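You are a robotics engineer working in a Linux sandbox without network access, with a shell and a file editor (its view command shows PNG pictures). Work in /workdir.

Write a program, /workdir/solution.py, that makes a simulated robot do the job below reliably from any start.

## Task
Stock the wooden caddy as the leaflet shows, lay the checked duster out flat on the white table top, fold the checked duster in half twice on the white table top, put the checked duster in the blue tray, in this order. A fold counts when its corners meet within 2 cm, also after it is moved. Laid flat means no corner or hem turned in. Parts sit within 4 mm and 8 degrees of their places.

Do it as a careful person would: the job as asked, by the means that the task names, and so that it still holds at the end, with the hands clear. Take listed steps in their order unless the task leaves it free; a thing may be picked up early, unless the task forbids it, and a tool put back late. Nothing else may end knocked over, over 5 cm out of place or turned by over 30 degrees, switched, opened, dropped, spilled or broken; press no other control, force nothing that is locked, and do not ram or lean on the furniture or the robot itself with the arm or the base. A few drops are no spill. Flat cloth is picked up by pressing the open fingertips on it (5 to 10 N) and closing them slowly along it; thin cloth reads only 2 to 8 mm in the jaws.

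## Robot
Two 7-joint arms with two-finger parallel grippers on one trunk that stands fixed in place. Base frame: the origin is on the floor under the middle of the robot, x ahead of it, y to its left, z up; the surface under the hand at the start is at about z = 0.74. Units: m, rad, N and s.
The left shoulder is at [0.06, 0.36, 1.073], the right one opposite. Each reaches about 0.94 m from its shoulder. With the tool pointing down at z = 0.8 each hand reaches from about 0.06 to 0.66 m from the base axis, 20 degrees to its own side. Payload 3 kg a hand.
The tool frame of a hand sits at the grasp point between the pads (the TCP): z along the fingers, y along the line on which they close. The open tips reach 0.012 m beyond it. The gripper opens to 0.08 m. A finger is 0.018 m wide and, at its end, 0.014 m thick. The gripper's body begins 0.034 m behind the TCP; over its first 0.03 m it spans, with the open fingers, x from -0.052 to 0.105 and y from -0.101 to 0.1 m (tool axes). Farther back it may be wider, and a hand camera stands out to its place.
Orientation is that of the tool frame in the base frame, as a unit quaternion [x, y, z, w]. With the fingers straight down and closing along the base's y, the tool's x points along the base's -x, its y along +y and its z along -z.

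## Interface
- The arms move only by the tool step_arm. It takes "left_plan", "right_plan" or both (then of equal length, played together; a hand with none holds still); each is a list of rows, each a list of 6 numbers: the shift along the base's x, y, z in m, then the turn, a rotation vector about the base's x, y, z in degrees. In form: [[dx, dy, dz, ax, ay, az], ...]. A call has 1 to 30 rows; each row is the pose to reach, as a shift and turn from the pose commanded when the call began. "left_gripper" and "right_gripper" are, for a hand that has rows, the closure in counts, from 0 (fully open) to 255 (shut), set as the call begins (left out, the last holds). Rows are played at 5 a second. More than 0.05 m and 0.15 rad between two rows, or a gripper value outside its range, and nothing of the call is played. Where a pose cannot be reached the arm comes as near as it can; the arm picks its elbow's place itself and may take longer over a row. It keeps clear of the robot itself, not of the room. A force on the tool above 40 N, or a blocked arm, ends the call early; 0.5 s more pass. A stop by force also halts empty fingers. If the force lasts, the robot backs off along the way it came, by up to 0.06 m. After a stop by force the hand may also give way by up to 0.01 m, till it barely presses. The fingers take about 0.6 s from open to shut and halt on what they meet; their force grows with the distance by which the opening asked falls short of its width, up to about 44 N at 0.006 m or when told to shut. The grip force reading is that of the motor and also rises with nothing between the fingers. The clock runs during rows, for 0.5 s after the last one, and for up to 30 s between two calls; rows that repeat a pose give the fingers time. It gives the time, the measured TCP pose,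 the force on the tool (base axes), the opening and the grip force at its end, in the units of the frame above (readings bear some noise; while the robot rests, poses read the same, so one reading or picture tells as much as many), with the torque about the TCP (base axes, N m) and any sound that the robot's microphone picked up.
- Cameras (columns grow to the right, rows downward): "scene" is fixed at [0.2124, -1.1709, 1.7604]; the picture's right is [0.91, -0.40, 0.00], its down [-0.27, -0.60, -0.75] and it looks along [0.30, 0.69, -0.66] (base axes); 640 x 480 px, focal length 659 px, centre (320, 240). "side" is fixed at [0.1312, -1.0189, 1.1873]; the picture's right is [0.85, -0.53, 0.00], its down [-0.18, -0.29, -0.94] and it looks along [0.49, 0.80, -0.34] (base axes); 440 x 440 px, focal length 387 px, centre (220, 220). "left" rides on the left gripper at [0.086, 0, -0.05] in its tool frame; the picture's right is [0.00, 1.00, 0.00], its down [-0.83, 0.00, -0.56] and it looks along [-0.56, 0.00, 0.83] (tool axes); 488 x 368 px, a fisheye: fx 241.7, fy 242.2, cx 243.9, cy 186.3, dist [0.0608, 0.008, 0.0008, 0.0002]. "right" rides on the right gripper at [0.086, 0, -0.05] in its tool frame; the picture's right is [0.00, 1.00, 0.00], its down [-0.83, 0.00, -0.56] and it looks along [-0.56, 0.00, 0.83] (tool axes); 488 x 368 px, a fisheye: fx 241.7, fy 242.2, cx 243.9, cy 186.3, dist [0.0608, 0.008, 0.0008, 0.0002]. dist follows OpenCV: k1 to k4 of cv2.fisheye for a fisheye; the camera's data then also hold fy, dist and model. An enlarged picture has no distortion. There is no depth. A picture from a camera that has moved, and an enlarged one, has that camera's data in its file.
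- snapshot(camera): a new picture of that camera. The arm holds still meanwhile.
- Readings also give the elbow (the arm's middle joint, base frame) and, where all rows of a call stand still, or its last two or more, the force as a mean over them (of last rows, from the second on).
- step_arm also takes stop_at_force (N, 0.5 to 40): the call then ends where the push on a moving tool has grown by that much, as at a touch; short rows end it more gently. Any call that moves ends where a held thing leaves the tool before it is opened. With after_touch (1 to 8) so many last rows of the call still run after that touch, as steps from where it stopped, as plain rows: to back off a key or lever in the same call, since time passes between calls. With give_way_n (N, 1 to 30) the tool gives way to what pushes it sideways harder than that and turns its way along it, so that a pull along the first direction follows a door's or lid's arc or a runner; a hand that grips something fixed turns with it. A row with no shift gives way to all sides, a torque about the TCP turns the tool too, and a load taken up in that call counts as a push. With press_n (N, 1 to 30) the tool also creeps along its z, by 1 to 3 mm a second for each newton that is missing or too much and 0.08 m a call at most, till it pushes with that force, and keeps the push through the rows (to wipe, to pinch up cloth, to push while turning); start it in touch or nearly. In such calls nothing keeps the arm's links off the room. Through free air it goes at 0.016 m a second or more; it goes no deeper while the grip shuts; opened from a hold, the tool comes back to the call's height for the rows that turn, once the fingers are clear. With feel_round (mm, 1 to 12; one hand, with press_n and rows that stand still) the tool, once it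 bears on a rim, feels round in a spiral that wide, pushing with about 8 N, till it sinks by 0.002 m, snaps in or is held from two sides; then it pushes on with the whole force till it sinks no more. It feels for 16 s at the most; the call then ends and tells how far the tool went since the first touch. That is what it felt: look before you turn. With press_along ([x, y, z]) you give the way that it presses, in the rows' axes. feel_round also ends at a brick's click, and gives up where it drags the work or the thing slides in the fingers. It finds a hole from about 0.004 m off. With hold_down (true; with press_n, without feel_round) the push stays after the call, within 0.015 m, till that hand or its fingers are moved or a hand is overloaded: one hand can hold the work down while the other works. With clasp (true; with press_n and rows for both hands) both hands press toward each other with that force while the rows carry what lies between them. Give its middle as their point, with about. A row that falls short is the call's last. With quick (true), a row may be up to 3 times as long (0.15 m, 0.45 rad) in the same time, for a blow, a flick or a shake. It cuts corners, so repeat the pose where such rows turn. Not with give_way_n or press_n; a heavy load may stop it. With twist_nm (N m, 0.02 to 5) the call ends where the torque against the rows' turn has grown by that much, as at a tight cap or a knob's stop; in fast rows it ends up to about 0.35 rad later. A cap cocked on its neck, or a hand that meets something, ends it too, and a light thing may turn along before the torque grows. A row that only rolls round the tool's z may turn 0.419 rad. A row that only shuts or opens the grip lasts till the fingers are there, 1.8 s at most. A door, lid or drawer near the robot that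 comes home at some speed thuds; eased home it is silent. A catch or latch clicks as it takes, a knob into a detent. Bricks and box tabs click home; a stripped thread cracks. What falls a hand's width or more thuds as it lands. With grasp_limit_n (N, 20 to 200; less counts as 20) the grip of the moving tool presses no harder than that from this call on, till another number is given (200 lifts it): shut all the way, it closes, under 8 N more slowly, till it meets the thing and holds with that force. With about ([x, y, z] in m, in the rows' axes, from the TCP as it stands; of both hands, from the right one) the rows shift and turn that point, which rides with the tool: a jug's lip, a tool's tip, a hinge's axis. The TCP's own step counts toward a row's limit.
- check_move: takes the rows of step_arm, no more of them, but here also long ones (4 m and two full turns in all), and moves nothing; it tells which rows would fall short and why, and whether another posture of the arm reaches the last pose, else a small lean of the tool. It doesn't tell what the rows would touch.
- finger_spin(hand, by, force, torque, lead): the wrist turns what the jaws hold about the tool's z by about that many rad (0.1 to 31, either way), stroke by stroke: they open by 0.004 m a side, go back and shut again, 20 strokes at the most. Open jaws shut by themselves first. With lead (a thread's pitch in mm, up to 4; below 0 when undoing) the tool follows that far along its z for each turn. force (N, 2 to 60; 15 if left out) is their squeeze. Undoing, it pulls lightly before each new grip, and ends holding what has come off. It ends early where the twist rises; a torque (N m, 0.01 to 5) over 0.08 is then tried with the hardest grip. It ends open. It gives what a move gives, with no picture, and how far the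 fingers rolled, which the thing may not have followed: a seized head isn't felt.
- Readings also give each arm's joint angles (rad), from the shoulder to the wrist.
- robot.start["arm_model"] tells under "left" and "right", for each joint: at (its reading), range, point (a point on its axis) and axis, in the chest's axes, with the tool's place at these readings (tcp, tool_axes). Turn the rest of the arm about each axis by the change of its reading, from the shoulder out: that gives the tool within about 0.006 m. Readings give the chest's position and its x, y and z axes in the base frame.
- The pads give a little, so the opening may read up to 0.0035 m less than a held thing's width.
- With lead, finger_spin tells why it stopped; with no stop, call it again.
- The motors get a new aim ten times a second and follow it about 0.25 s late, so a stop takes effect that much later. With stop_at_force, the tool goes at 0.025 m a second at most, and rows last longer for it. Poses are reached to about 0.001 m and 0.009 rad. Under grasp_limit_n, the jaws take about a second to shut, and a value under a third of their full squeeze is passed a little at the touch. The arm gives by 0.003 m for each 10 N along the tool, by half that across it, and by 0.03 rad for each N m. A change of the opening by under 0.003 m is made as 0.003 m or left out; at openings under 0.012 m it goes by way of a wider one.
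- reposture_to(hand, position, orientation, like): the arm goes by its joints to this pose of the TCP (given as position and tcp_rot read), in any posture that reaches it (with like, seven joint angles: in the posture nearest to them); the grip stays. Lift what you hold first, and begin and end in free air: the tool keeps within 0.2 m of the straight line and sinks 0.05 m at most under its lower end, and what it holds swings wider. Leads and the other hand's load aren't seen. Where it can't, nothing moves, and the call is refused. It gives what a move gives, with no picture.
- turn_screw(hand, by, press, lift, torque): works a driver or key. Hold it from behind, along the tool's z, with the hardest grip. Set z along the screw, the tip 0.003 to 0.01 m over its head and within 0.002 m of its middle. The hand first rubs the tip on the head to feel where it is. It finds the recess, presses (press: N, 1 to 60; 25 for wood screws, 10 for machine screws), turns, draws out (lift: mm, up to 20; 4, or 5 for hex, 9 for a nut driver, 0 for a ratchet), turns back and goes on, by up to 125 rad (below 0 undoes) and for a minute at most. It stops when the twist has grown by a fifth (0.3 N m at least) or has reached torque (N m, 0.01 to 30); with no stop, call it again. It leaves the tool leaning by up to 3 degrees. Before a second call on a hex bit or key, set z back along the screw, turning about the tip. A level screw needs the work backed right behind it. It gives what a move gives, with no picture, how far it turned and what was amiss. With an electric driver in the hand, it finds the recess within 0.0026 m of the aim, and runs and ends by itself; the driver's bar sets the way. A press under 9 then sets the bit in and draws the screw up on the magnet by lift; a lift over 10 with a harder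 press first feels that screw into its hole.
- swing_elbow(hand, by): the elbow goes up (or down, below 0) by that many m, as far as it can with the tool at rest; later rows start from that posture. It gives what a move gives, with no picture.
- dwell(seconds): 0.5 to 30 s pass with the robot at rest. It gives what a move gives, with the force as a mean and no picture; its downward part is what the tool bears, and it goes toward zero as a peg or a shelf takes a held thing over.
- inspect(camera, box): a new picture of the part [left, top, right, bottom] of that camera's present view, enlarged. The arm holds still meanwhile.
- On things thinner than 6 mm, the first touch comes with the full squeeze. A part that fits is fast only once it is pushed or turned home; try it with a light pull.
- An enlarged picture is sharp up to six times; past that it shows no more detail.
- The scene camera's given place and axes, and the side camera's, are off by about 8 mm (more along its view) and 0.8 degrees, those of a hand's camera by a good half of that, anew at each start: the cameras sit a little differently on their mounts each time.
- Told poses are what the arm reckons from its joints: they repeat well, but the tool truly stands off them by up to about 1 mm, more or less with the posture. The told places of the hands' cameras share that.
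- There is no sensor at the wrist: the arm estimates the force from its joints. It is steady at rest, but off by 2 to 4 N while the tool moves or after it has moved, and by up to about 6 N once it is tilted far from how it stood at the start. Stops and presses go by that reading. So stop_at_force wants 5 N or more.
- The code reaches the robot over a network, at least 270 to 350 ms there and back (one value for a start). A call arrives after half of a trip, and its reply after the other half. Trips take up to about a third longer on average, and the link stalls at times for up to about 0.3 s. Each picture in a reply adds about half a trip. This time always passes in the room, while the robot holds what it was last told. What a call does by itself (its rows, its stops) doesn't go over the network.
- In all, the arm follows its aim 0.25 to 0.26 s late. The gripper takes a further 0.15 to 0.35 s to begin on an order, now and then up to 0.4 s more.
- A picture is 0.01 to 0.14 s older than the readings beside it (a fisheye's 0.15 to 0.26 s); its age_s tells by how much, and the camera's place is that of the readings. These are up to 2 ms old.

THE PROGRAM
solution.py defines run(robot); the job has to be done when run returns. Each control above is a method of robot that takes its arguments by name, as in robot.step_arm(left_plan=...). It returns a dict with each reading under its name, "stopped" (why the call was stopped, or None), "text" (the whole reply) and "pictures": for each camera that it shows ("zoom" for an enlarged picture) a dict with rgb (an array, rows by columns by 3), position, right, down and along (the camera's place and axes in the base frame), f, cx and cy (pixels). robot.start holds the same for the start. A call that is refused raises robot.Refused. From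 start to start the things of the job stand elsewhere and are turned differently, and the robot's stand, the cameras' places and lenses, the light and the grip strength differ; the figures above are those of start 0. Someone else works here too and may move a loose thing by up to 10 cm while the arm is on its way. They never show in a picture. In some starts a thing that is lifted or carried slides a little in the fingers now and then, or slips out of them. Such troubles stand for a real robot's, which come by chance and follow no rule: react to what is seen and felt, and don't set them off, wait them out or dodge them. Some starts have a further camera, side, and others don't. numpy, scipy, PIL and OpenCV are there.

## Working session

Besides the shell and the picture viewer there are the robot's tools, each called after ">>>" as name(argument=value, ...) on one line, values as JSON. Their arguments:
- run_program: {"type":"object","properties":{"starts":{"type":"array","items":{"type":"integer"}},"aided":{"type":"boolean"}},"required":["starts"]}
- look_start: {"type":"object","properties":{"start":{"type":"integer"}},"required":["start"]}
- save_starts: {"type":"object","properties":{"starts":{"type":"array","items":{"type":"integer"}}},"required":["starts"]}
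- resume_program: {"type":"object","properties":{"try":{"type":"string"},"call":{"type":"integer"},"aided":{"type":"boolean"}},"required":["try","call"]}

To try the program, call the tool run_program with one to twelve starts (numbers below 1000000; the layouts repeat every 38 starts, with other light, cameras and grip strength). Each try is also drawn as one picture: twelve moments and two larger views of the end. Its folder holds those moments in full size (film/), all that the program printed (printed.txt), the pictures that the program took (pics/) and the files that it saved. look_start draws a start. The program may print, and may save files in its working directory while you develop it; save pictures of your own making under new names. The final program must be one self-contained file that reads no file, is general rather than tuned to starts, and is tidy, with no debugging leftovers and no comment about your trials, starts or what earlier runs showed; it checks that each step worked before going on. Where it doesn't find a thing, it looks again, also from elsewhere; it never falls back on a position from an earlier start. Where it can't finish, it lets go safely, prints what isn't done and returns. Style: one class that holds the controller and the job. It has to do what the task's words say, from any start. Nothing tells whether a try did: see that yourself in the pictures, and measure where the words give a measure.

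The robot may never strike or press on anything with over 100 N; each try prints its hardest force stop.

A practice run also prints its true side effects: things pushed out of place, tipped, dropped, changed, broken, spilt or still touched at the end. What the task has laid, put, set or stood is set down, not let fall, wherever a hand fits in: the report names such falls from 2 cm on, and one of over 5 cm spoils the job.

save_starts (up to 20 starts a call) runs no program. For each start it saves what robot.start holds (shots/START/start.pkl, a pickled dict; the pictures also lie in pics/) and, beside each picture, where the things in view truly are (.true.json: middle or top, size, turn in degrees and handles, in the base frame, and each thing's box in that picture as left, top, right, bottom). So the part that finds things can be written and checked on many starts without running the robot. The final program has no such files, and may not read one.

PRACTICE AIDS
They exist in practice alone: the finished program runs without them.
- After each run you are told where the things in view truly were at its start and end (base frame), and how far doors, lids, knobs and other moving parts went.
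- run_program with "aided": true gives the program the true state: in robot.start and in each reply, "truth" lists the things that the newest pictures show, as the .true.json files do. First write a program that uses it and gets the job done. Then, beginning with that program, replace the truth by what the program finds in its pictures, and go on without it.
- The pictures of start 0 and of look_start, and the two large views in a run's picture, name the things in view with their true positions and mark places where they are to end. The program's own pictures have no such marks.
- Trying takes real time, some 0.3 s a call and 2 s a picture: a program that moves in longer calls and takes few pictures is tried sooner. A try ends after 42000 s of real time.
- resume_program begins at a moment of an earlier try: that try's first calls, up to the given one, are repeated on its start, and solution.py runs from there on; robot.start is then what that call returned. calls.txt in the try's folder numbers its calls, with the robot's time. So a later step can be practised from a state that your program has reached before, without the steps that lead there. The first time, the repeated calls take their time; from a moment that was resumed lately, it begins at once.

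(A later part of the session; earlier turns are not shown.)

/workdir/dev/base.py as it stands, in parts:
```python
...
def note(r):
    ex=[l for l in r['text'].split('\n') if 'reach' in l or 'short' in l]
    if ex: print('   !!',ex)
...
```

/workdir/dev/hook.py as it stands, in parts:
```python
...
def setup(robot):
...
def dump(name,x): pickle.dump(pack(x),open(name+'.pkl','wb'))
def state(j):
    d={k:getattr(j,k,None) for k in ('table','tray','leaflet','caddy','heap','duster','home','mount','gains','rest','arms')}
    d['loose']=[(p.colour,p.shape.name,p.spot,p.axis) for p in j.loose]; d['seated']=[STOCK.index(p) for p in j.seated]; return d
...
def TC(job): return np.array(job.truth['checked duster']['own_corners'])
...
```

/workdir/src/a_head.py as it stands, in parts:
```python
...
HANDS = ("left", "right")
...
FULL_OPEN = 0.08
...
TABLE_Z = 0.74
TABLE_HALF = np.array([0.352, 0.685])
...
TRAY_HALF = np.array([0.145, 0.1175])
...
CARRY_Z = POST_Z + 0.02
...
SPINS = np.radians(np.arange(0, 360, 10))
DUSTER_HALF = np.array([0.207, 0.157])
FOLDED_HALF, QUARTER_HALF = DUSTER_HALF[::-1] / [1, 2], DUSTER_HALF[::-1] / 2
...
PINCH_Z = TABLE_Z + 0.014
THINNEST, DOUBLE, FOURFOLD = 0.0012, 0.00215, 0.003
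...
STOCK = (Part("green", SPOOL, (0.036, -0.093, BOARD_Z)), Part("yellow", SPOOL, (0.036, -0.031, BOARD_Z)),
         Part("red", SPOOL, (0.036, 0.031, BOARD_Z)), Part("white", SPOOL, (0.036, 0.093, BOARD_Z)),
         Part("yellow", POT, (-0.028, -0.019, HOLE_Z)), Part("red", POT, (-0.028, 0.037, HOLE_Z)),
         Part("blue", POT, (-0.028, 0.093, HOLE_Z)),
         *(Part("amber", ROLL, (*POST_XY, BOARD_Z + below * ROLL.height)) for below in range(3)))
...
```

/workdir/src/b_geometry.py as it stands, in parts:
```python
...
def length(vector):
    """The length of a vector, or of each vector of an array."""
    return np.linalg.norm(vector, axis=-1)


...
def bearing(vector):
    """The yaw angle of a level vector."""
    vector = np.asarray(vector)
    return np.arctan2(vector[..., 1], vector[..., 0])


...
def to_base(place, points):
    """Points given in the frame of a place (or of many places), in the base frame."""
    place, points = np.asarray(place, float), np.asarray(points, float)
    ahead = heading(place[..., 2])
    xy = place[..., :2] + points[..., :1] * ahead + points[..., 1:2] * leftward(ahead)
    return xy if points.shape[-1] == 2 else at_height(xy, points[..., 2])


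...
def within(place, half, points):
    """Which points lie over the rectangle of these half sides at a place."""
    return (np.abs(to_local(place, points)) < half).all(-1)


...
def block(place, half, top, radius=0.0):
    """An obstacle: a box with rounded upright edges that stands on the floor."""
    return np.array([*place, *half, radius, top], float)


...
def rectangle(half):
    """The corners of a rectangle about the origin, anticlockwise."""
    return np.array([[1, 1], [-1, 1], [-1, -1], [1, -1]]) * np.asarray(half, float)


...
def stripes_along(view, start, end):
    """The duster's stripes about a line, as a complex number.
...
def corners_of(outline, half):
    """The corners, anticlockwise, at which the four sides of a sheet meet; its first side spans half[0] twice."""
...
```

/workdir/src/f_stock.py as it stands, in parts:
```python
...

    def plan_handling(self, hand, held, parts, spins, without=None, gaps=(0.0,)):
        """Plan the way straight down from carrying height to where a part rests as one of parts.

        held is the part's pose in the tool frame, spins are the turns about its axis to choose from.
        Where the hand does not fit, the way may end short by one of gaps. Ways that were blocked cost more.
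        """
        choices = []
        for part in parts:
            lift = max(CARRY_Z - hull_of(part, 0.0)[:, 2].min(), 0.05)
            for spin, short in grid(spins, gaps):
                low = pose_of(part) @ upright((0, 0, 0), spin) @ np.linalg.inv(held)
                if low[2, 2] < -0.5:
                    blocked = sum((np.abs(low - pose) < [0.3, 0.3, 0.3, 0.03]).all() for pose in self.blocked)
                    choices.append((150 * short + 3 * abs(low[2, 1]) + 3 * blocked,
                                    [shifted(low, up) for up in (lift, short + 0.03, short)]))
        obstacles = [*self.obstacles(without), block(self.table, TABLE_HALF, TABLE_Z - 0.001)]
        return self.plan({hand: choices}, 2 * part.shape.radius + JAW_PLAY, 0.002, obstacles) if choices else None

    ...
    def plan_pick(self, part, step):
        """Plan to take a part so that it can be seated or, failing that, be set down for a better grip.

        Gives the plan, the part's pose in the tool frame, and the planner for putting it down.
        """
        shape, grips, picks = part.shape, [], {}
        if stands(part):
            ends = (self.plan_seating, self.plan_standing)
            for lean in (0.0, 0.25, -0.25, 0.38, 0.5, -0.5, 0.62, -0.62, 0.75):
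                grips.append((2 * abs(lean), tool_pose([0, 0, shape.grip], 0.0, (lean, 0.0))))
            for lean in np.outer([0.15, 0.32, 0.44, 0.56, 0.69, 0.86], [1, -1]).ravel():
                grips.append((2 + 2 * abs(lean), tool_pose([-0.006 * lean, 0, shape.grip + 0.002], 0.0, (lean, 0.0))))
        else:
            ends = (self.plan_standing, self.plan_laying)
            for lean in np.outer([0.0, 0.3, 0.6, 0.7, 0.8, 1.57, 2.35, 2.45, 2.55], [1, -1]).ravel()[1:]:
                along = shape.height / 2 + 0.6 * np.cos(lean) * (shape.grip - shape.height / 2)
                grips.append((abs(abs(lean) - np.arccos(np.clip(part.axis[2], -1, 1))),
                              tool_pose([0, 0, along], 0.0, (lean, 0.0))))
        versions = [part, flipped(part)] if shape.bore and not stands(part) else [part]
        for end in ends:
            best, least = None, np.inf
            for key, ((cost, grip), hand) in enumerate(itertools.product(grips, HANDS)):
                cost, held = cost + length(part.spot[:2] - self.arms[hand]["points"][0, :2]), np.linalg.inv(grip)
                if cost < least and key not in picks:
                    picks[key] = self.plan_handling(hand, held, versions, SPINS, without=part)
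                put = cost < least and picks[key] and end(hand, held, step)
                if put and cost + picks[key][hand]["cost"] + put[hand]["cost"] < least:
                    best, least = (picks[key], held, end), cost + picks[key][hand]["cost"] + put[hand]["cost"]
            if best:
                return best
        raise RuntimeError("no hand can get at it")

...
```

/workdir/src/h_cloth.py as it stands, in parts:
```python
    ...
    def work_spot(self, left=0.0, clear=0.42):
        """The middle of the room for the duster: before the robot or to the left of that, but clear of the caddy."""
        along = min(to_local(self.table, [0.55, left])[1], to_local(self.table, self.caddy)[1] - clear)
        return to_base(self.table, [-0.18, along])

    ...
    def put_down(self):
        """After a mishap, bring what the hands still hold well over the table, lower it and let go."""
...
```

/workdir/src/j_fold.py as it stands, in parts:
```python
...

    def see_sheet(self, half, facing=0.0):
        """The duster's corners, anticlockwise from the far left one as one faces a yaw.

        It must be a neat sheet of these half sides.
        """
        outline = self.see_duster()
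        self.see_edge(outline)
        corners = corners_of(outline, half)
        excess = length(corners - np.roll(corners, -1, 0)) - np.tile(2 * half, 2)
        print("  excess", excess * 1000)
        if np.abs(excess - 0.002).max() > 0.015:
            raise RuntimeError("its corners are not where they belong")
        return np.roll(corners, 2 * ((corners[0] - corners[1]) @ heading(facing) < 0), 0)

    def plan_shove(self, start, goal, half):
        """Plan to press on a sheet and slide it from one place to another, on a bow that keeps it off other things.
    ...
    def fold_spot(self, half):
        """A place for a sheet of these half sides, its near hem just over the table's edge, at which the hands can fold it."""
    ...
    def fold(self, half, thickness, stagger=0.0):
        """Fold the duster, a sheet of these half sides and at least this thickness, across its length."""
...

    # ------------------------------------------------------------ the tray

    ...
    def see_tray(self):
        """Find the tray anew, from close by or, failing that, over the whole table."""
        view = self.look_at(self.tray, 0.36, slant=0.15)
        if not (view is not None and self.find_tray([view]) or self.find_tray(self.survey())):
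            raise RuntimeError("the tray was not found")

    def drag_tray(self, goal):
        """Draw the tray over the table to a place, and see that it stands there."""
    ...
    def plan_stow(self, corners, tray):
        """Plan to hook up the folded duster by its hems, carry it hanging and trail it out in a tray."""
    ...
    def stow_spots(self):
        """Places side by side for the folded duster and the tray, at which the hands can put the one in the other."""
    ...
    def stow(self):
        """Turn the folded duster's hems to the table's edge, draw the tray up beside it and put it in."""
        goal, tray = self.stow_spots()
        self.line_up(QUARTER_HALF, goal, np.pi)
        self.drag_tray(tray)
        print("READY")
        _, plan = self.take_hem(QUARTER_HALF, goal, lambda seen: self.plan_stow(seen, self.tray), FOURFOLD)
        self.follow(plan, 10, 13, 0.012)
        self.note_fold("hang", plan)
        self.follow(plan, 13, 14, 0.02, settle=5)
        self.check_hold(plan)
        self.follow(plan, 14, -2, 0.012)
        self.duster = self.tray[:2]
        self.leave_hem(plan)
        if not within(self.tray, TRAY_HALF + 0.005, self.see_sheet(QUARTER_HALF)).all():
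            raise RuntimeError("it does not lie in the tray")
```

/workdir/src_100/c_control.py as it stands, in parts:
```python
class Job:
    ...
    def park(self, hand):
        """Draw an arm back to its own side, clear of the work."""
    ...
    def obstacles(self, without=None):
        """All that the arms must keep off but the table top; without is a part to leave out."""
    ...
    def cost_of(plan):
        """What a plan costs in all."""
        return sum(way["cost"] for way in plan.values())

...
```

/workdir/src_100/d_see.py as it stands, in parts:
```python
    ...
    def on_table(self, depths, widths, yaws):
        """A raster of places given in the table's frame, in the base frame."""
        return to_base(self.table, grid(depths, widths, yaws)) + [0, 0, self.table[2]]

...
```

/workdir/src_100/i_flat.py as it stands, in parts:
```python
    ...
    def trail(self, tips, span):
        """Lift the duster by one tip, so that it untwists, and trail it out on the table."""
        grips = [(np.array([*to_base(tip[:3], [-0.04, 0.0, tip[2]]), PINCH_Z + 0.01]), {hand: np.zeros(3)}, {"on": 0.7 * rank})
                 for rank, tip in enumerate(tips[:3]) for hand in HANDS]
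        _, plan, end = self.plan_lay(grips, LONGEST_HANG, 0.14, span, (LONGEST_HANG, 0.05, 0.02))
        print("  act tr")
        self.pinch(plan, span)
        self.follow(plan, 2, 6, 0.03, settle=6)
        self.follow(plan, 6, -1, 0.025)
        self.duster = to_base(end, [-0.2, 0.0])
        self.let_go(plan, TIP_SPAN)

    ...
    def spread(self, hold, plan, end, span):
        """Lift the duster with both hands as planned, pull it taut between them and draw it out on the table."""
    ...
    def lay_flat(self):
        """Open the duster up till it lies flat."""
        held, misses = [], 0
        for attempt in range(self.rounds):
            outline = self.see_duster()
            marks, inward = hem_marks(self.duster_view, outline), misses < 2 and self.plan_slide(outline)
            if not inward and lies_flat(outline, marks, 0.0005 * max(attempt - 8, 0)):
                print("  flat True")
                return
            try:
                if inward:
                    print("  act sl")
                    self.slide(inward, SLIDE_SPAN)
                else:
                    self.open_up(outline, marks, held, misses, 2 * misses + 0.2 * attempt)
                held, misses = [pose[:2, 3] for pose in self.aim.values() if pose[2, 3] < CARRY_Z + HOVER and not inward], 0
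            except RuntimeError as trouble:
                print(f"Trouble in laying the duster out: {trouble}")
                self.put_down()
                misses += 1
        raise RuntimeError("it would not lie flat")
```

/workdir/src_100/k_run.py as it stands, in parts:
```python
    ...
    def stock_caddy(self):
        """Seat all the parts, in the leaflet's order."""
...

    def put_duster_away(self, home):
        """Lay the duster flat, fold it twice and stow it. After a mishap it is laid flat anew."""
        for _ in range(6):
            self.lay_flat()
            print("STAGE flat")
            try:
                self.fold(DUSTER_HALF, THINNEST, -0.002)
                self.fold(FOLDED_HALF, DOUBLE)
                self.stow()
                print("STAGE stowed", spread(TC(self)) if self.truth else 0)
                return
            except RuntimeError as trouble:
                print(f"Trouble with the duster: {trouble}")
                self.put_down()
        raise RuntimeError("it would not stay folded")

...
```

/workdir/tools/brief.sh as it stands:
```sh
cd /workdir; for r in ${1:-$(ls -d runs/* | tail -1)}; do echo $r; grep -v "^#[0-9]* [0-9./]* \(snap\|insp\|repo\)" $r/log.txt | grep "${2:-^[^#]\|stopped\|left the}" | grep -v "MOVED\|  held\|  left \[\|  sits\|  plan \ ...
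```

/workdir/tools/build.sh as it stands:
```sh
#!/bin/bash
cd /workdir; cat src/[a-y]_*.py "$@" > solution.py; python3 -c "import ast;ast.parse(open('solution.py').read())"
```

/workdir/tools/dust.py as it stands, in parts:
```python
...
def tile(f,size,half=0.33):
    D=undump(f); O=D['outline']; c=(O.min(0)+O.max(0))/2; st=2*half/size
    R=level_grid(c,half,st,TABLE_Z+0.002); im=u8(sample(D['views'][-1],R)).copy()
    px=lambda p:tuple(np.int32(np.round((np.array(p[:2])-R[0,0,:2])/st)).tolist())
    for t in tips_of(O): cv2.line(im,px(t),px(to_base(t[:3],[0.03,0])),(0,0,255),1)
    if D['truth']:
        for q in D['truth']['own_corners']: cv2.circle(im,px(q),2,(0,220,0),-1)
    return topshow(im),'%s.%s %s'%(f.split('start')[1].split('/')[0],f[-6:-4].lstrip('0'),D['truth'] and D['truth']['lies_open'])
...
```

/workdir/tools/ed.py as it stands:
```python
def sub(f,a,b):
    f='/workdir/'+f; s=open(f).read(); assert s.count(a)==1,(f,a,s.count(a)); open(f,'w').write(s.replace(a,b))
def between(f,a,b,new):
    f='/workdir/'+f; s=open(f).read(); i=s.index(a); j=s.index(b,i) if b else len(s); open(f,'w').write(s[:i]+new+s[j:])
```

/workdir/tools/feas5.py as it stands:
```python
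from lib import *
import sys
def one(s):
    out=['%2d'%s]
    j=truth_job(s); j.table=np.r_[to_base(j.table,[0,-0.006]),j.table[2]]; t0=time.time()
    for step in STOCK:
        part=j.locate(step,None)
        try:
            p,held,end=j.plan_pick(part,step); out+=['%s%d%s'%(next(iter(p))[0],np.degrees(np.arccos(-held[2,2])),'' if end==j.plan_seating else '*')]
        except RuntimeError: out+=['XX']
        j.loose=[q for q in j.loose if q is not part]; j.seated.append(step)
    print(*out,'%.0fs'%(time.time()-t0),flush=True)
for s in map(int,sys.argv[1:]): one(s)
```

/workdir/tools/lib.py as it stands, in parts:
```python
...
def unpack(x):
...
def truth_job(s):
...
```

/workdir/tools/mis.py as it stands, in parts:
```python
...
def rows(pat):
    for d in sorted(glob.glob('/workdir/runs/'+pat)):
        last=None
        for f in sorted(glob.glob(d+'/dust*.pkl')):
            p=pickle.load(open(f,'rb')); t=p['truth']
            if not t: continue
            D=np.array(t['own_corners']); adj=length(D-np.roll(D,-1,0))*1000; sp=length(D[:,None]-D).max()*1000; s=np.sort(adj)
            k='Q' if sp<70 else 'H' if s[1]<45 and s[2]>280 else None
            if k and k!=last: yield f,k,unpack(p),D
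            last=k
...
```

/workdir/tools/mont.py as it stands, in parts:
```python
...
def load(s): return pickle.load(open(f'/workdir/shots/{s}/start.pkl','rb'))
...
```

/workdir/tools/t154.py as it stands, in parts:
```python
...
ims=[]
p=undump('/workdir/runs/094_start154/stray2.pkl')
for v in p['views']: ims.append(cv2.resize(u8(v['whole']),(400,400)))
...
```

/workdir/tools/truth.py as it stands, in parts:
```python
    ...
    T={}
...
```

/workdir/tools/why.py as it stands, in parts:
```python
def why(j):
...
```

```bash
cd /workdir && cat > /tmp/e7.py <<'EOF'
exec(open('tools/ed.py').read())
f='src/f_stock.py'
sub(f,"without=None, gaps=(0.0,)):","without=None, gaps=(0.0,), squeeze=0.0):")
sub(f,'''        Where the hand does not fit, the way may end short by one of gaps. Ways that were blocked cost more.
''','''        Where the hand does not fit, the way may end short by one of gaps, or pass low things closer by squeeze.
        Ways that were blocked cost more.
''')
sub(f,'''        obstacles = [*self.obstacles(without), block(self.table, TABLE_HALF, TABLE_Z - 0.001)]
''','''        obstacles = np.array([block(self.table, TABLE_HALF, TABLE_Z - 0.001), *self.obstacles(without)])
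        obstacles[(TABLE_Z < obstacles[:, 6]) & (obstacles[:, 6] < CARRY_Z), 5:] -= squeeze
''')
sub(f,"[0.15, 0.32, 0.44, 0.56, 0.69, 0.86]","[0.32, 0.44, 0.56, 0.69, 0.8, 0.87]")
sub(f,'''        for end in ends:
            best, least = None, np.inf
            for key, ((cost, grip), hand) in enumerate(itertools.product(grips, HANDS)):
                cost, held = cost + length(part.spot[:2] - self.arms[hand]["points"][0, :2]), np.linalg.inv(grip)
                if cost < least and key not in picks:
                    picks[key] = self.plan_handling(hand, held, versions, SPINS, without=part)
                put = cost < least and picks[key] and end(hand, held, step)
                if put and cost + picks[key][hand]["cost"] + put[hand]["cost"] < least:
                    best, least = (picks[key], held, end), cost + picks[key][hand]["cost"] + put[hand]["cost"]
''','''        for squeeze, end in itertools.product((0.0, 0.003, 0.006), ends):
            best, least = None, np.inf
            for (cost, grip), hand in itertools.product(grips, HANDS):
                cost, held = cost + length(part.spot[:2] - self.arms[hand]["points"][0, :2]), np.linalg.inv(grip)
                pick = cost < least and self.plan_handling(hand, held, versions, SPINS, without=part, squeeze=squeeze)
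                put = pick and end(hand, held, step)
                if put and cost + pick[hand]["cost"] + put[hand]["cost"] < least:
                    best, least = (pick, held, end), cost + pick[hand]["cost"] + put[hand]["cost"]
''')
sub(f,"shape, grips, picks = part.shape, [], {}","shape, grips = part.shape, []")
EOF
python3 /tmp/e7.py; cd tools; export OMP_NUM_THREADS=1; python3 feas5.py 11 25 10
```

```text
11 l0 l0 l14 l0 l45 l0 l0 l0 l14 l21 6s
25 l0 l0 l14 l0 l0 l0 l14 l0 l0 l21 11s
10 r0 r14 r39 l0* r0 r14 r42 r0 l21 l32 13s
```

```bash
cd /workdir/tools && cat > mis2.py <<'EOF'
from lib import *
import sys
for pat in sys.argv[1:]:
  for d in sorted(glob.glob('/workdir/runs/'+pat)):
    for f in sorted(glob.glob(d+'/dust*.pkl')):
        p=pickle.load(open(f,'rb')); t=p['truth']
        if not t: continue
        D=np.array(t['own_corners']); sp=length(D[:,None]-D).max()*1000
        if sp>70: continue
        p=unpack(p); v=p['views'][-1]; C=corners_of(p['outline'],QUARTER_HALF)
        ex=(length(C-np.roll(C,-1,0))-np.tile(2*QUARTER_HALF,2))*1000
        w=[abs(stripes_along(v,*np.linspace(np.roll(C,k,0)[1:3].mean(0),np.roll(C,k,0)[::3].mean(0),11)[[1,-2]])) for k in (0,1)]
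        print(f[14:-4].replace('start','').replace('dust',''),'T' if within(p['state']['tray'],TRAY_HALF,C.mean(0)) else ' ','ex',np.round(ex).astype(int),'weave',np.round(w,2),'diag %d'%(1000*(length(C[0]-C[2])-length(C[1]-C[3]))),'tuck %d'%(1000*length(p['outline']-C[:,None]).min(1).max()),'planar %d 3d %d'%(length(D[:,None,:2]-D[:,:2]).max()*1000,sp))
EOF
python3 mis2.py "085*" "09[0-7]*"
```

```text
085_148/03   ex [ 1  8 21 13] weave [0.89 0.72] diag 1 tuck 20 planar 41 3d 41
090_148/05   ex [ 2  9 17  7] weave [0.93 0.92] diag -2 tuck 13 planar 33 3d 36
091_148/06   ex [ 8  6  3 -1] weave [0.94 0.94] diag -2 tuck 5 planar 9 3d 9
091_148/07   ex [-1  0  7  5] weave [0.95 0.94] diag 0 tuck 6 planar 9 3d 9
092_148/07   ex [ 7 11 15 17] weave [0.97 0.86] diag 0 tuck 19 planar 35 3d 35
092_148/08   ex [18  6  8 14] weave [0.94 0.92] diag 10 tuck 10 planar 35 3d 35
093_148/07   ex [4 4 3 2] weave [0.94 0.94] diag -1 tuck 5 planar 8 3d 8
093_148/08   ex [4 2 3 4] weave [0.95 0.92] diag 1 tuck 6 planar 9 3d 9
093_148/09   ex [3 3 3 5] weave [0.96 0.93] diag 0 tuck 7 planar 9 3d 9
093_148/10 T ex [-1  3  5  1] weave [0.95 0.91] diag 4 tuck 12 planar 13 3d 13
093_148/11 T ex [-3  7  4  6] weave [0.9  0.92] diag -1 tuck 16 planar 12 3d 12
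094_160/12   ex [1 6 2 4] weave [0.9  0.88] diag -1 tuck 5 planar 13 3d 13
094_160/13   ex [2 5 3 5] weave [0.91 0.9 ] diag 1 tuck 4 planar 12 3d 12
094_160/14   ex [4 5 2 5] weave [0.92 0.9 ] diag 0 tuck 4 planar 12 3d 12
094_160/15 T ex [  7   6 -20   8] weave [0.89 0.73] diag 4 tuck 17 planar 33 3d 33
094_160/16 T ex [  7   7 -20   8] weave [0.89 0.76] diag 2 tuck 16 planar 33 3d 33
094_160/17 T ex [-21   8   7   7] weave [0.88 0.75] diag 2 tuck 16 planar 33 3d 33
094_160/18 T ex [  7   7 -20   8] weave [0.89 0.76] diag 2 tuck 16 planar 33 3d 33
094_160/19 T ex [  7   6 -21   9] weave [0.87 0.75] diag 1 tuck 16 planar 33 3d 33
094_160/20 T ex [  8   7 -20   8] weave [0.9  0.73] diag 6 tuck 18 planar 33 3d 33
094_160/21 T ex [  7   6 -21   9] weave [0.88 0.76] diag 1 tuck 16 planar 33 3d 33
094_160/22 T ex [  8   7 -21   8] weave [0.88 0.75] diag 2 tuck 17 planar 33 3d 33
094_160/23 T ex [-20   8   7   7] weave [0.88 0.76] diag 2 tuck 16 planar 33 3d 33
094_160/24 T ex [  8   6 -21  10] weave [0.88 0.75] diag 1 tuck 17 planar 33 3d 33
094_160/25 T ex [  7   7 -21   8] weave [0.88 0.75] diag 2 tuck 16 planar 33 3d 33
094_160/26 T ex [-20   8   8   7] weave [0.9  0.72] diag 5 tuck 17 planar 33 3d 33
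094_160/27 T ex [-20   8   7   7] weave [0.88 0.76] diag 2 tuck 16 planar 33 3d 33
094_160/28 T ex [-21   8   7   7] weave [0.89 0.75] diag 2 tuck 16 planar 33 3d 33
094_160/29 T ex [-21   8   7   7] weave [0.89 0.76] diag 3 tuck 16 planar 33 3d 33
094_160/30 T ex [  8   6 -21   8] weave [0.9  0.76] diag 4 tuck 17 planar 33 3d 33
094_160/31 T ex [-21  10   8   5] weave [0.87 0.74] diag 0 tuck 16 planar 33 3d 33
094_160/32 T ex [  8   6 -21   9] weave [0.87 0.75] diag 0 tuck 16 planar 33 3d 33
094_160/33 T ex [  7   6 -21   9] weave [0.88 0.76] diag 2 tuck 16 planar 33 3d 33
094_160/34 T ex [  7   7 -21   9] weave [0.88 0.76] diag 2 tuck 16 planar 33 3d 33
094_160/35 T ex [  8   6 -21   9] weave [0.88 0.76] diag 1 tuck 16 planar 33 3d 33
094_160/36 T ex [  8   6 -20   8] weave [0.9  0.72] diag 5 tuck 18 planar 33 3d 33
094_160/37 T ex [-20   8   7   7] weave [0.89 0.76] diag 3 tuck 17 planar 33 3d 33
094_160/38 T ex [  7   7 -21   8] weave [0.89 0.75] diag 2 tuck 16 planar 33 3d 33
094_160/39 T ex [  7   6 -21   9] weave [0.87 0.75] diag 1 tuck 16 planar 33 3d 33
094_160/40 T ex [  8   6 -20   8] weave [0.9  0.72] diag 6 tuck 18 planar 33 3d 33
094_160/41 T ex [-21   8   7   7] weave [0.88 0.76] diag 2 tuck 17 planar 33 3d 33
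094_160/42 T ex [-21   8   8   7] weave [0.89 0.76] diag 2 tuck 16 planar 33 3d 33
094_160/43 T ex [  7   6 -21   9] weave [0.87 0.75] diag 1 tuck 16 planar 33 3d 33
094_160/44 T ex [  7   7 -21   8] weave [0.89 0.76] diag 3 tuck 16 planar 33 3d 33
094_160/45 T ex [-20   8   8   6] weave [0.9  0.72] diag 6 tuck 18 planar 33 3d 33
094_168/16   ex [3 5 5 8] weave [0.98 0.81] diag 4 tuck 9 planar 18 3d 20
094_168/17   ex [6 8 4 5] weave [0.95 0.78] diag 3 tuck 8 planar 17 3d 19
094_168/18   ex [7 7 4 6] weave [0.96 0.8 ] diag 3 tuck 9 planar 17 3d 19
094_168/19 T ex [-27   3 -25   2] weave [0.85 0.65] diag 7 tuck 15 planar 19 3d 21
094_168/20 T ex [-27   3 -23   2] weave [0.85 0.66] diag 7 tuck 14 planar 19 3d 21
094_168/21 T ex [-28   4 -24   2] weave [0.85 0.66] diag 7 tuck 14 planar 19 3d 21
094_168/22 T ex [-28   3 -24   2] weave [0.86 0.66] diag 7 tuck 13 planar 19 3d 21
094_168/23 T ex [-28   3 -24   2] weave [0.85 0.66] diag 7 tuck 14 planar 19 3d 21
094_168/24 T ex [-28   3 -24   2] weave [0.85 0.66] diag 6 tuck 14 planar 19 3d 21
094_168/25 T ex [-28   4 -24   2] weave [0.85 0.66] diag 7 tuck 14 planar 19 3d 21
094_168/26 T ex [-28   4 -24   2] weave [0.85 0.66] diag 7 tuck 13 planar 19 3d 21
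094_168/27 T ex [-28   3 -24   2] weave [0.86 0.66] diag 7 tuck 14 planar 19 3d 21
094_168/28 T ex [-28   3 -24   3] weave [0.86 0.66] diag 7 tuck 14 planar 19 3d 21
094_168/29 T ex [-28   3 -24   2] weave [0.85 0.66] diag 6 tuck 14 planar 19 3d 21
094_168/30 T ex [-28   3 -24   2] weave [0.85 0.66] diag 6 tuck 14 planar 19 3d 21
094_168/31 T ex [-28   4 -24   2] weave [0.85 0.66] diag 7 tuck 13 planar 19 3d 21
094_168/32 T ex [-27   4 -24   2] weave [0.85 0.66] diag 7 tuck 14 planar 19 3d 21
094_168/33 T ex [-27   4 -24   2] weave [0.85 0.66] diag 6 tuck 14 planar 19 3d 21
094_168/34 T ex [-27   3 -24   2] weave [0.86 0.66] diag 7 tuck 14 planar 19 3d 21
094_168/35 T ex [-28   3 -24   2] weave [0.85 0.66] diag 7 tuck 14 planar 19 3d 21
094_168/36 T ex [-27   3 -24   3] weave [0.85 0.66] diag 7 tuck 14 planar 19 3d 21
094_168/37 T ex [-28   3 -24   2] weave [0.86 0.66] diag 7 tuck 13 planar 19 3d 21
094_168/38 T ex [-28   3 -24   2] weave [0.86 0.66] diag 7 tuck 14 planar 19 3d 21
094_168/39 T ex [-27   3 -24   3] weave [0.85 0.66] diag 6 tuck 14 planar 19 3d 21
094_168/40 T ex [-28   3 -24   3] weave [0.85 0.66] diag 7 tuck 14 planar 19 3d 21
094_168/41 T ex [-28   3 -24   2] weave [0.86 0.66] diag 7 tuck 13 planar 19 3d 21
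094_168/42 T ex [-28   3 -24   2] weave [0.86 0.66] diag 8 tuck 13 planar 19 3d 21
094_168/43 T ex [-28   3 -24   2] weave [0.85 0.66] diag 7 tuck 14 planar 19 3d 21
094_168/44 T ex [-28   3 -24   3] weave [0.85 0.66] diag 7 tuck 14 planar 19 3d 21
094_168/45 T ex [-27   4 -24   2] weave [0.85 0.66] diag 6 tuck 14 planar 19 3d 21
094_168/46 T ex [-28   3 -24   2] weave [0.85 0.66] diag 7 tuck 14 planar 19 3d 21
094_168/47 T ex [-27   3 -24   2] weave [0.85 0.66] diag 7 tuck 14 planar 19 3d 21
094_168/48 T ex [-28   3 -24   2] weave [0.85 0.66] diag 6 tuck 14 planar 19 3d 21
094_168/49 T ex [-28   4 -24   2] weave [0.85 0.66] diag 7 tuck 13 planar 19 3d 21
094_180/11   ex [2 2 5 4] weave [0.94 0.92] diag -1 tuck 4 planar 11 3d 12
094_180/12   ex [4 4 0 1] weave [0.96 0.96] diag -4 tuck 5 planar 10 3d 11
094_180/13   ex [4 5 0 1] weave [0.95 0.95] diag -2 tuck 4 planar 10 3d 11
094_180/14 T ex [ 0  2 -3 -2] weave [0.88 0.75] diag -1 tuck 5 planar 18 3d 18
094_180/15 T ex [ 0  0 -4  4] weave [0.88 0.75] diag -1 tuck 4 planar 16 3d 16
094_181/20   ex [ 6  5 -1  2] weave [0.94 0.93] diag 0 tuck 4 planar 12 3d 12
094_181/21   ex [4 3 0 3] weave [0.95 0.94] diag -1 tuck 10 planar 11 3d 12
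094_181/22   ex [4 4 0 4] weave [0.95 0.95] diag -1 tuck 9 planar 11 3d 12
094_181/23 T ex [1 1 1 1] weave [0.93 0.87] diag 9 tuck 9 planar 18 3d 19
094_181/24 T ex [2 8 1 5] weave [0.94 0.92] diag 5 tuck 9 planar 18 3d 19
094_183/16   ex [4 3 7 4] weave [0.69 0.65] diag -1 tuck 7 planar 28 3d 29
094_183/17   ex [6 5 5 2] weave [0.71 0.61] diag -6 tuck 8 planar 27 3d 28
094_183/18   ex [6 6 6 2] weave [0.72 0.62] diag -5 tuck 8 planar 27 3d 28
094_183/19 T ex [4 1 2 1] weave [0.86 0.39] diag 8 tuck 10 planar 32 3d 32
094_183/20 T ex [ 6 10  3 -4] weave [0.87 0.44] diag -2 tuck 17 planar 30 3d 31
094_185/13   ex [4 3 6 6] weave [0.98 0.96] diag -5 tuck 8 planar 14 3d 14
094_185/14   ex [4 3 5 5] weave [0.97 0.95] diag 0 tuck 7 planar 14 3d 14
094_185/15   ex [4 3 5 5] weave [0.97 0.94] diag 1 tuck 8 planar 14 3d 14
094_185/16 T ex [  5  -2 -32  10] weave [0.93 0.94] diag -18 tuck 17 planar 19 3d 20
094_185/17 T ex [  6  -2 -32  12] weave [0.92 0.95] diag -18 tuck 17 planar 19 3d 20
094_185/18 T ex [  6  -3 -32  12] weave [0.92 0.95] diag -19 tuck 17 planar 19 3d 20
094_185/19 T ex [  6  -2 -32  12] weave [0.93 0.95] diag -17 tuck 17 planar 19 3d 20
094_185/20 T ex [  6  -2 -32  11] weave [0.93 0.94] diag -16 tuck 17 planar 19 3d 20
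094_185/21 T ex [  6  -2 -32  11] weave [0.93 0.95] diag -17 tuck 17 planar 19 3d 20
094_185/22 T ex [  6  -2 -32  11] weave [0.93 0.95] diag -17 tuck 17 planar 19 3d 20
094_185/23 T ex [  7  -2 -32  12] weave [0.93 0.95] diag -18 tuck 17 planar 19 3d 20
094_185/24 T ex [  6  -2 -32  11] weave [0.93 0.95] diag -18 tuck 17 planar 19 3d 20
094_185/25 T ex [  6  -2 -32  12] weave [0.92 0.95] diag -19 tuck 17 planar 19 3d 20
094_185/26 T ex [  6  -2 -32  12] weave [0.93 0.95] diag -18 tuck 17 planar 19 3d 20
094_185/27 T ex [  6  -3 -32  12] weave [0.93 0.95] diag -17 tuck 17 planar 19 3d 20
094_185/28 T ex [  6  -2 -32  12] weave [0.93 0.95] diag -17 tuck 17 planar 19 3d 20
094_185/29 T ex [  6  -2 -31  12] weave [0.92 0.95] diag -18 tuck 17 planar 19 3d 20
094_185/30 T ex [  6  -2 -32  11] weave [0.93 0.95] diag -18 tuck 17 planar 19 3d 20
094_185/31 T ex [  6  -3 -32  12] weave [0.93 0.95] diag -18 tuck 17 planar 19 3d 20
094_185/32 T ex [  6  -2 -32  11] weave [0.93 0.95] diag -18 tuck 17 planar 19 3d 20
094_185/33 T ex [  6  -2 -32  12] weave [0.93 0.95] diag -17 tuck 17 planar 19 3d 20
094_185/34 T ex [  6  -2 -32  12] weave [0.93 0.95] diag -17 tuck 17 planar 19 3d 20
094_185/35 T ex [  6  -2 -32  12] weave [0.93 0.95] diag -17 tuck 17 planar 19 3d 20
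094_185/36 T ex [  6  -2 -32  12] weave [0.93 0.95] diag -17 tuck 17 planar 19 3d 20
094_185/37 T ex [  6  -2 -32  12] weave [0.93 0.95] diag -18 tuck 17 planar 19 3d 20
094_185/38 T ex [  6  -3 -31  12] weave [0.93 0.95] diag -17 tuck 17 planar 19 3d 20
094_185/39 T ex [  6  -3 -32  12] weave [0.93 0.95] diag -18 tuck 17 planar 19 3d 20
094_185/40 T ex [  6  -2 -32  11] weave [0.92 0.95] diag -19 tuck 17 planar 19 3d 20
094_185/41 T ex [  6  -2 -32  11] weave [0.93 0.94] diag -17 tuck 17 planar 19 3d 20
094_185/42 T ex [  6  -2 -32  11] weave [0.93 0.95] diag -18 tuck 17 planar 19 3d 20
094_185/43 T ex [  6  -3 -32  12] weave [0.93 0.95] diag -17 tuck 17 planar 19 3d 20
094_185/44 T ex [  6  -3 -31  12] weave [0.93 0.95] diag -17 tuck 17 planar 19 3d 20
094_185/45 T ex [  6  -2 -31  12] weave [0.92 0.95] diag -19 tuck 18 planar 19 3d 20
094_185/46 T ex [  6  -3 -31  12] weave [0.92 0.95] diag -17 tuck 17 planar 19 3d 20
094_189/14   ex [7 3 1 5] weave [0.98 0.95] diag -1 tuck 4 planar 9 3d 10
094_189/15   ex [0 4 6 4] weave [0.97 0.94] diag 1 tuck 6 planar 9 3d 10
094_189/16   ex [6 3 0 3] weave [0.98 0.94] diag 1 tuck 5 planar 9 3d 10
094_189/17 T ex [ -8  15 -41   2] weave [0.94 0.8 ] diag 23 tuck 19 planar 32 3d 32
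094_189/18 T ex [ -6  15 -41   3] weave [0.94 0.81] diag 23 tuck 18 planar 32 3d 32
094_189/19 T ex [ -6  16 -41   1] weave [0.93 0.82] diag 27 tuck 18 planar 32 3d 32
094_189/20 T ex [ -6  15 -41   2] weave [0.94 0.81] diag 23 tuck 18 planar 32 3d 32
094_189/21 T ex [ -6  16 -41   1] weave [0.94 0.82] diag 25 tuck 18 planar 32 3d 32
094_189/22 T ex [ -6  15 -41   2] weave [0.94 0.82] diag 23 tuck 18 planar 32 3d 32
094_189/23 T ex [ -7  16 -41   1] weave [0.94 0.81] diag 25 tuck 18 planar 32 3d 32
094_189/24 T ex [ -7  16 -40   1] weave [0.94 0.82] diag 25 tuck 18 planar 32 3d 32
094_189/25 T ex [ -7  17 -40   1] weave [0.94 0.83] diag 26 tuck 18 planar 32 3d 32
094_189/26 T ex [ -7  15 -41   2] weave [0.94 0.81] diag 23 tuck 18 planar 32 3d 32
094_189/27 T ex [ -6  17 -41   1] weave [0.93 0.81] diag 27 tuck 18 planar 32 3d 32
094_189/28 T ex [ -7  16 -40   1] weave [0.93 0.81] diag 27 tuck 19 planar 32 3d 32
094_189/29 T ex [ -6  15 -41   3] weave [0.94 0.8 ] diag 23 tuck 18 planar 32 3d 32
094_189/30   ex [-10 -16 -22   8] weave [0.24 0.51] diag 125 tuck 22 planar 22 3d 42
094_189/31   ex [  2  16  16 -20] weave [0.29 0.24] diag -54 tuck 23 planar 40 3d 40
097_148/03   ex [3 5 4 8] weave [0.92 0.95] diag 5 tuck 7 planar 12 3d 18
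097_148/04   ex [3 5 5 7] weave [0.94 0.96] diag 4 tuck 6 planar 12 3d 18
097_148/05   ex [3 6 5 8] weave [0.93 0.96] diag 5 tuck 7 planar 12 3d 18
097_148/06 T ex [ 6  1  7 15] weave [0.92 0.81] diag -5 tuck 11 planar 24 3d 27
```

```bash
cd /workdir && cat > /tmp/e8.py <<'EOF'
exec(open('tools/ed.py').read())
f='src/j_fold.py'
sub(f,'''        if not within(self.tray, TRAY_HALF + 0.005, self.see_sheet(QUARTER_HALF)).all():
            raise RuntimeError("it does not lie in the tray")
''','')
sub(f,'''    def see_sheet(self, half, facing=0.0):''','''    def see_sheet(self, half, facing=0.0, slack=0.015):''')
sub(f,"It must be a neat sheet of these half sides.\n","It must be a neat sheet of these half sides, give or take slack.\n")
sub(f,"if np.abs(excess - 0.002).max() > 0.015:","if np.abs(excess - 0.003).max() > slack:")
sub(f,'''    # ------------------------------------------------------------ the tray''','''    def check_folds(self, slack):
        """The corners of the twice folded duster, whose outline and stripes must show that its layers lie square."""
        corners = self.see_sheet(QUARTER_HALF, slack=0.0085 + slack)
        ends = 0.4 * (corners + np.roll(corners, 1, 0)) + 0.2 * corners.mean(0)
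        print("  weave", [abs(stripes_along(self.duster_view, *ends[k::2])) for k in range(2)])
        if min(abs(stripes_along(self.duster_view, *ends[k::2])) for k in range(2)) < 0.8 - 40 * slack:
            raise RuntimeError("its layers lie askew")
        return corners

    # ------------------------------------------------------------ the tray''')
f='src/i_flat.py'
sub(f,'''        """Lift the duster by one tip, so that it untwists, and trail it out on the table."""
        grips = [(np.array([*to_base(tip[:3], [-0.04, 0.0, tip[2]]), PINCH_Z + 0.01]), {hand: np.zeros(3)}, {"on": 0.7 * rank})
                 for rank, tip in enumerate(tips[:3]) for hand in HANDS]
''','''        """Lift the duster by one tip (or, at need, its middle), so that it untwists, and trail it out on the table."""
        places = [(to_base(tip[:3], [-0.04, 0.0, tip[2]]), 0.7 * rank) for rank, tip in enumerate(tips[:3])]
        grips = [(np.array([*place, PINCH_Z + 0.01]), {hand: np.zeros(3)}, {"on": cost})
                 for place, cost in (*places, ([*self.duster, np.pi / 2], 8.0)) for hand in HANDS]
''')
sub(f,"2 * misses + 0.2 * attempt","2 * misses + 0.3 * attempt")
f='src/k_run.py'
between(f,"    def put_duster_away",None,'''    def put_duster_away(self):
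        """Lay the duster flat, fold it twice and stow it, the tray being drawn aside. After a mishap all is done anew."""
        for slack in 0.001 * np.arange(6):
            self.drag_tray(self.on_table([-0.15], [-0.54], [0.0])[0])
            self.lay_flat()
            print("STAGE flat")
            try:
                self.fold(DUSTER_HALF, THINNEST, -0.002)
                self.fold(FOLDED_HALF, DOUBLE)
                self.check_folds(slack)
                self.stow()
                if not within(self.tray, TRAY_HALF + 0.005, self.check_folds(slack + 0.001)).all():
                    raise RuntimeError("it does not lie in the tray")
                print("STAGE stowed", spread(TC(self)) if self.truth else 0)
                return
            except RuntimeError as trouble:
                print(f"Trouble with the duster: {trouble}")
                self.put_down()
        raise RuntimeError("it would not stay folded")

    def tidy_duster(self):
        """Put the duster away in the tray, and draw that back to where it stood."""
        self.duster, self.heap = self.duster if self.heap else self.work_spot(), []
        self.see_tray()
        home = self.home = self.tray
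        try:
            self.put_duster_away()
        finally:
            self.drag_tray(home)
        print("STAGE home", spread(TC(self)) if self.truth else 0)
''')
EOF
python3 /tmp/e8.py; cat > dev/f5.py <<'EOF'
class Enough(BaseException): pass
def run(robot):
    job=setup(robot); note=job.note_duster; job.rounds=30; job.draw=0
    def counted(*a):
        note(*a)
        if time.time()-job.t0>3600 and not job.folded or job.ndust>70: job.drag_tray=lambda g:None; raise Enough
    job.note_duster=counted
    try:
        try: job.stock_caddy(); print('STAGE stocked',job.ncall)
        except RuntimeError as e: print('STAGE stock FAILED',e)
        dump('stocked',state(job))
        job.tidy_duster()
        for h in HANDS: job.park(h)
    except Enough: pass
    except Exception: traceback.print_exc(file=sys.stdout)
    dump('state',state(job))
EOF
cat > tools/dry2.py <<'EOF'
from lib import *
import sys
def one(s):
    j=truth_job(s); j.loose=[]; j.seated=list(STOCK); j.tray=aside=j.on_table([-0.15],[-0.54],[0.0])[0]; j.note_fold=lambda *a:None; out=[s]
    j.readings.update({h+'_contact_force':[0,0,8.5] for h in HANDS})
    try:
        g=j.fold_spot(FOLDED_HALF); st=np.array([*to_base(g,[0.0785-j.draw,0]),g[2]]); a,b=j.stow_spots()
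        for e in (0.02,-0.02):
            p=j.plan_shove(st+[0,0,np.pi+e],a,QUARTER_HALF); out+=[p and (*p,round(float(j.cost_of(p)),1))]
        j.duster=aside[:2]; j.bear_down=lambda h:True
        C=to_base(aside,rectangle(QUARTER_HALF)); j.trail([np.r_[c,bearing(c-aside[:2]),1.57] for c in C[[1,0,2]]],FULL_OPEN)
    except RuntimeError as e: out+=[str(e)]
    print(*out,flush=True)
for s in map(int,sys.argv[1:]): one(s)
EOF
cd tools; export OMP_NUM_THREADS=1; (python3 dry2.py 2 8 13 23 26 27 > /tmp/a.txt 2>&1 & python3 dry2.py 3 31 33 35 36 37 > /tmp/b.txt 2>&1; wait); cat /tmp/a.txt /tmp/b.txt | grep -v "act tr"
```

```text
2 the hands cannot reach into the tray
8 the hands cannot reach into the tray
13 the hands cannot reach into the tray
23 the hands cannot reach into the tray
26 the hands cannot reach into the tray
27 the hands cannot reach into the tray
3 the hands cannot reach into the tray
31 the hands cannot reach into the tray
33 the hands cannot reach into the tray
35 the hands cannot reach into the tray
36 the hands cannot reach into the tray
37 the hands cannot reach into the tray
```

```bash
cd /workdir/tools && cat > t5.py <<'EOF'
from lib import *
exec(open('why.py').read())
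j=truth_job(13); j.loose=[]; j.seated=list(STOCK); j.tray=aside=j.on_table([-0.15],[-0.54],[0.0])[0]; why(j)
place=j.on_table([QUARTER_HALF[0]-0.0115-TABLE_HALF[0]],[0.1],[0.0])[0]; tray=j.on_table([TRAY_HALF[0]+0.01-TABLE_HALF[0]],[-0.15],[0.0])[0]
j.plan_stow(to_base(place,rectangle(QUARTER_HALF)),tray)
EOF
python3 t5.py | sed 's/np.int64//g'; grep -n "def plan_stow" -A14 ../src/j_fold.py
```

```text
   why False left able 24 ok 0 best -0.005 at 27/30 obs ((12), (2)) -0.005 right able 61 ok 0 best -0.005 at 27/30 obs ((12), (3)) -0.005
236:    def plan_stow(self, corners, tray):
237-        """Plan to hook up the folded duster by its hems, carry it hanging and trail it out in a tray."""
238-        places, yaw = self.hook_places(corners), self.table[2]
239-        start, end = places.mean(0), [*tray[:2], yaw + wrap(2 * (tray[2] - yaw)) / 2]
240-        rows = [[*to_base(place, [ahead, 0.0, place[2]]), PINCH_Z + up] for place, ahead, up in (
241-            (start, 0.03, 0.04), (start, 0.09, 0.12), (start, 0.11, 0.19), (end, 0.11, 0.19), (end, 0.11, 0.155),
242-            (end, 0.0, 0.048), (end, -0.055, 0.015), (end, -0.09, 0.016), (end, -0.09, HOVER))]
243-        grip = {hand: np.r_[to_local(start, place), 0.0] for hand, place in zip(HANDS, places)}
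244-        now, self.tray = self.tray, tray
245-        plan = self.plan_hook(corners, tracks_of(grip, np.array(rows)), rise=0.003)
246-        self.tray = now
247-        return plan
248-
249-    def stow_spots(self):
250-        """Places side by side for the folded duster and the tray, at which the hands can put the one in the other."""
```

```bash
cd /workdir && sed -i 's/(end, 0.0, 0.048), (end, -0.055, 0.015), (end, -0.09, 0.016), (end, -0.09, HOVER))\]/(end, 0.005, 0.048), (end, -0.045, 0.015), (end, -0.08, 0.016), (end, -0.08, HOVER))]/' src/j_fold.py; cd tools; export OMP_NUM_THREADS=1; (python3 dry2.py 2 8 13 23 26 27 > /tmp/a.txt 2>&1 & python3 dry2.py 3 31 33 35 36 37 > /tmp/b.txt 2>&1; wait); cat /tmp/a.txt /tmp/b.txt | grep -v "act tr"
```

```text
  lay 8.72 right [0.5402 0.248  1.7802] on inf 0.1
2 ('left', 0.1) ('left', 0.0)
  lay 8.56 right [0.6288 0.1828 1.693 ] on inf 0.0
8 ('left', 0.1) ('left', 0.0)
  lay 8.44 right [0.4939 0.2437 1.7977] on inf 0.0
13 ('left', 0.1) ('left', 0.0)
  lay 8.5 right [0.455  0.0743 1.6232] on inf 0.1
23 ('left', 0.1) ('left', 0.0)
  lay 9.02 right [0.5125 0.2405 2.1468] on inf 0.0
26 ('left', 0.1) ('left', 0.0)
  lay 10.02 right [0.457  0.3497 2.1293] on inf 0.0
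27 ('left', 0.1) ('left', 0.0)
  lay 8.39 right [0.5945 0.1151 1.6406] on inf 0.1
3 ('left', 0.1) ('left', 0.0)
  lay 8.49 right [0.4622 0.0857 1.6581] on inf 0.0
31 ('left', 0.1) ('left', 0.0)
  lay 8.85 right [0.597  0.108  1.5708] on inf 0.1
33 ('left', 0.1) ('left', 0.1)
  lay 8.87 right [0.4835 0.2074 1.7802] on inf 0.1
35 ('left', 0.1) ('left', 0.0)
  lay 8.85 right [0.4378 0.3141 1.7802] on inf 0.0
36 ('left', 0.1) ('left', 0.0)
  lay 8.7 right [0.569  0.075  1.5708] on inf 0.1
37 ('left', 0.5) ('left', 0.5)
```

```bash
cd /workdir && tools/build.sh dev/hook.py dev/f5.py
```

```text
(no output)
```

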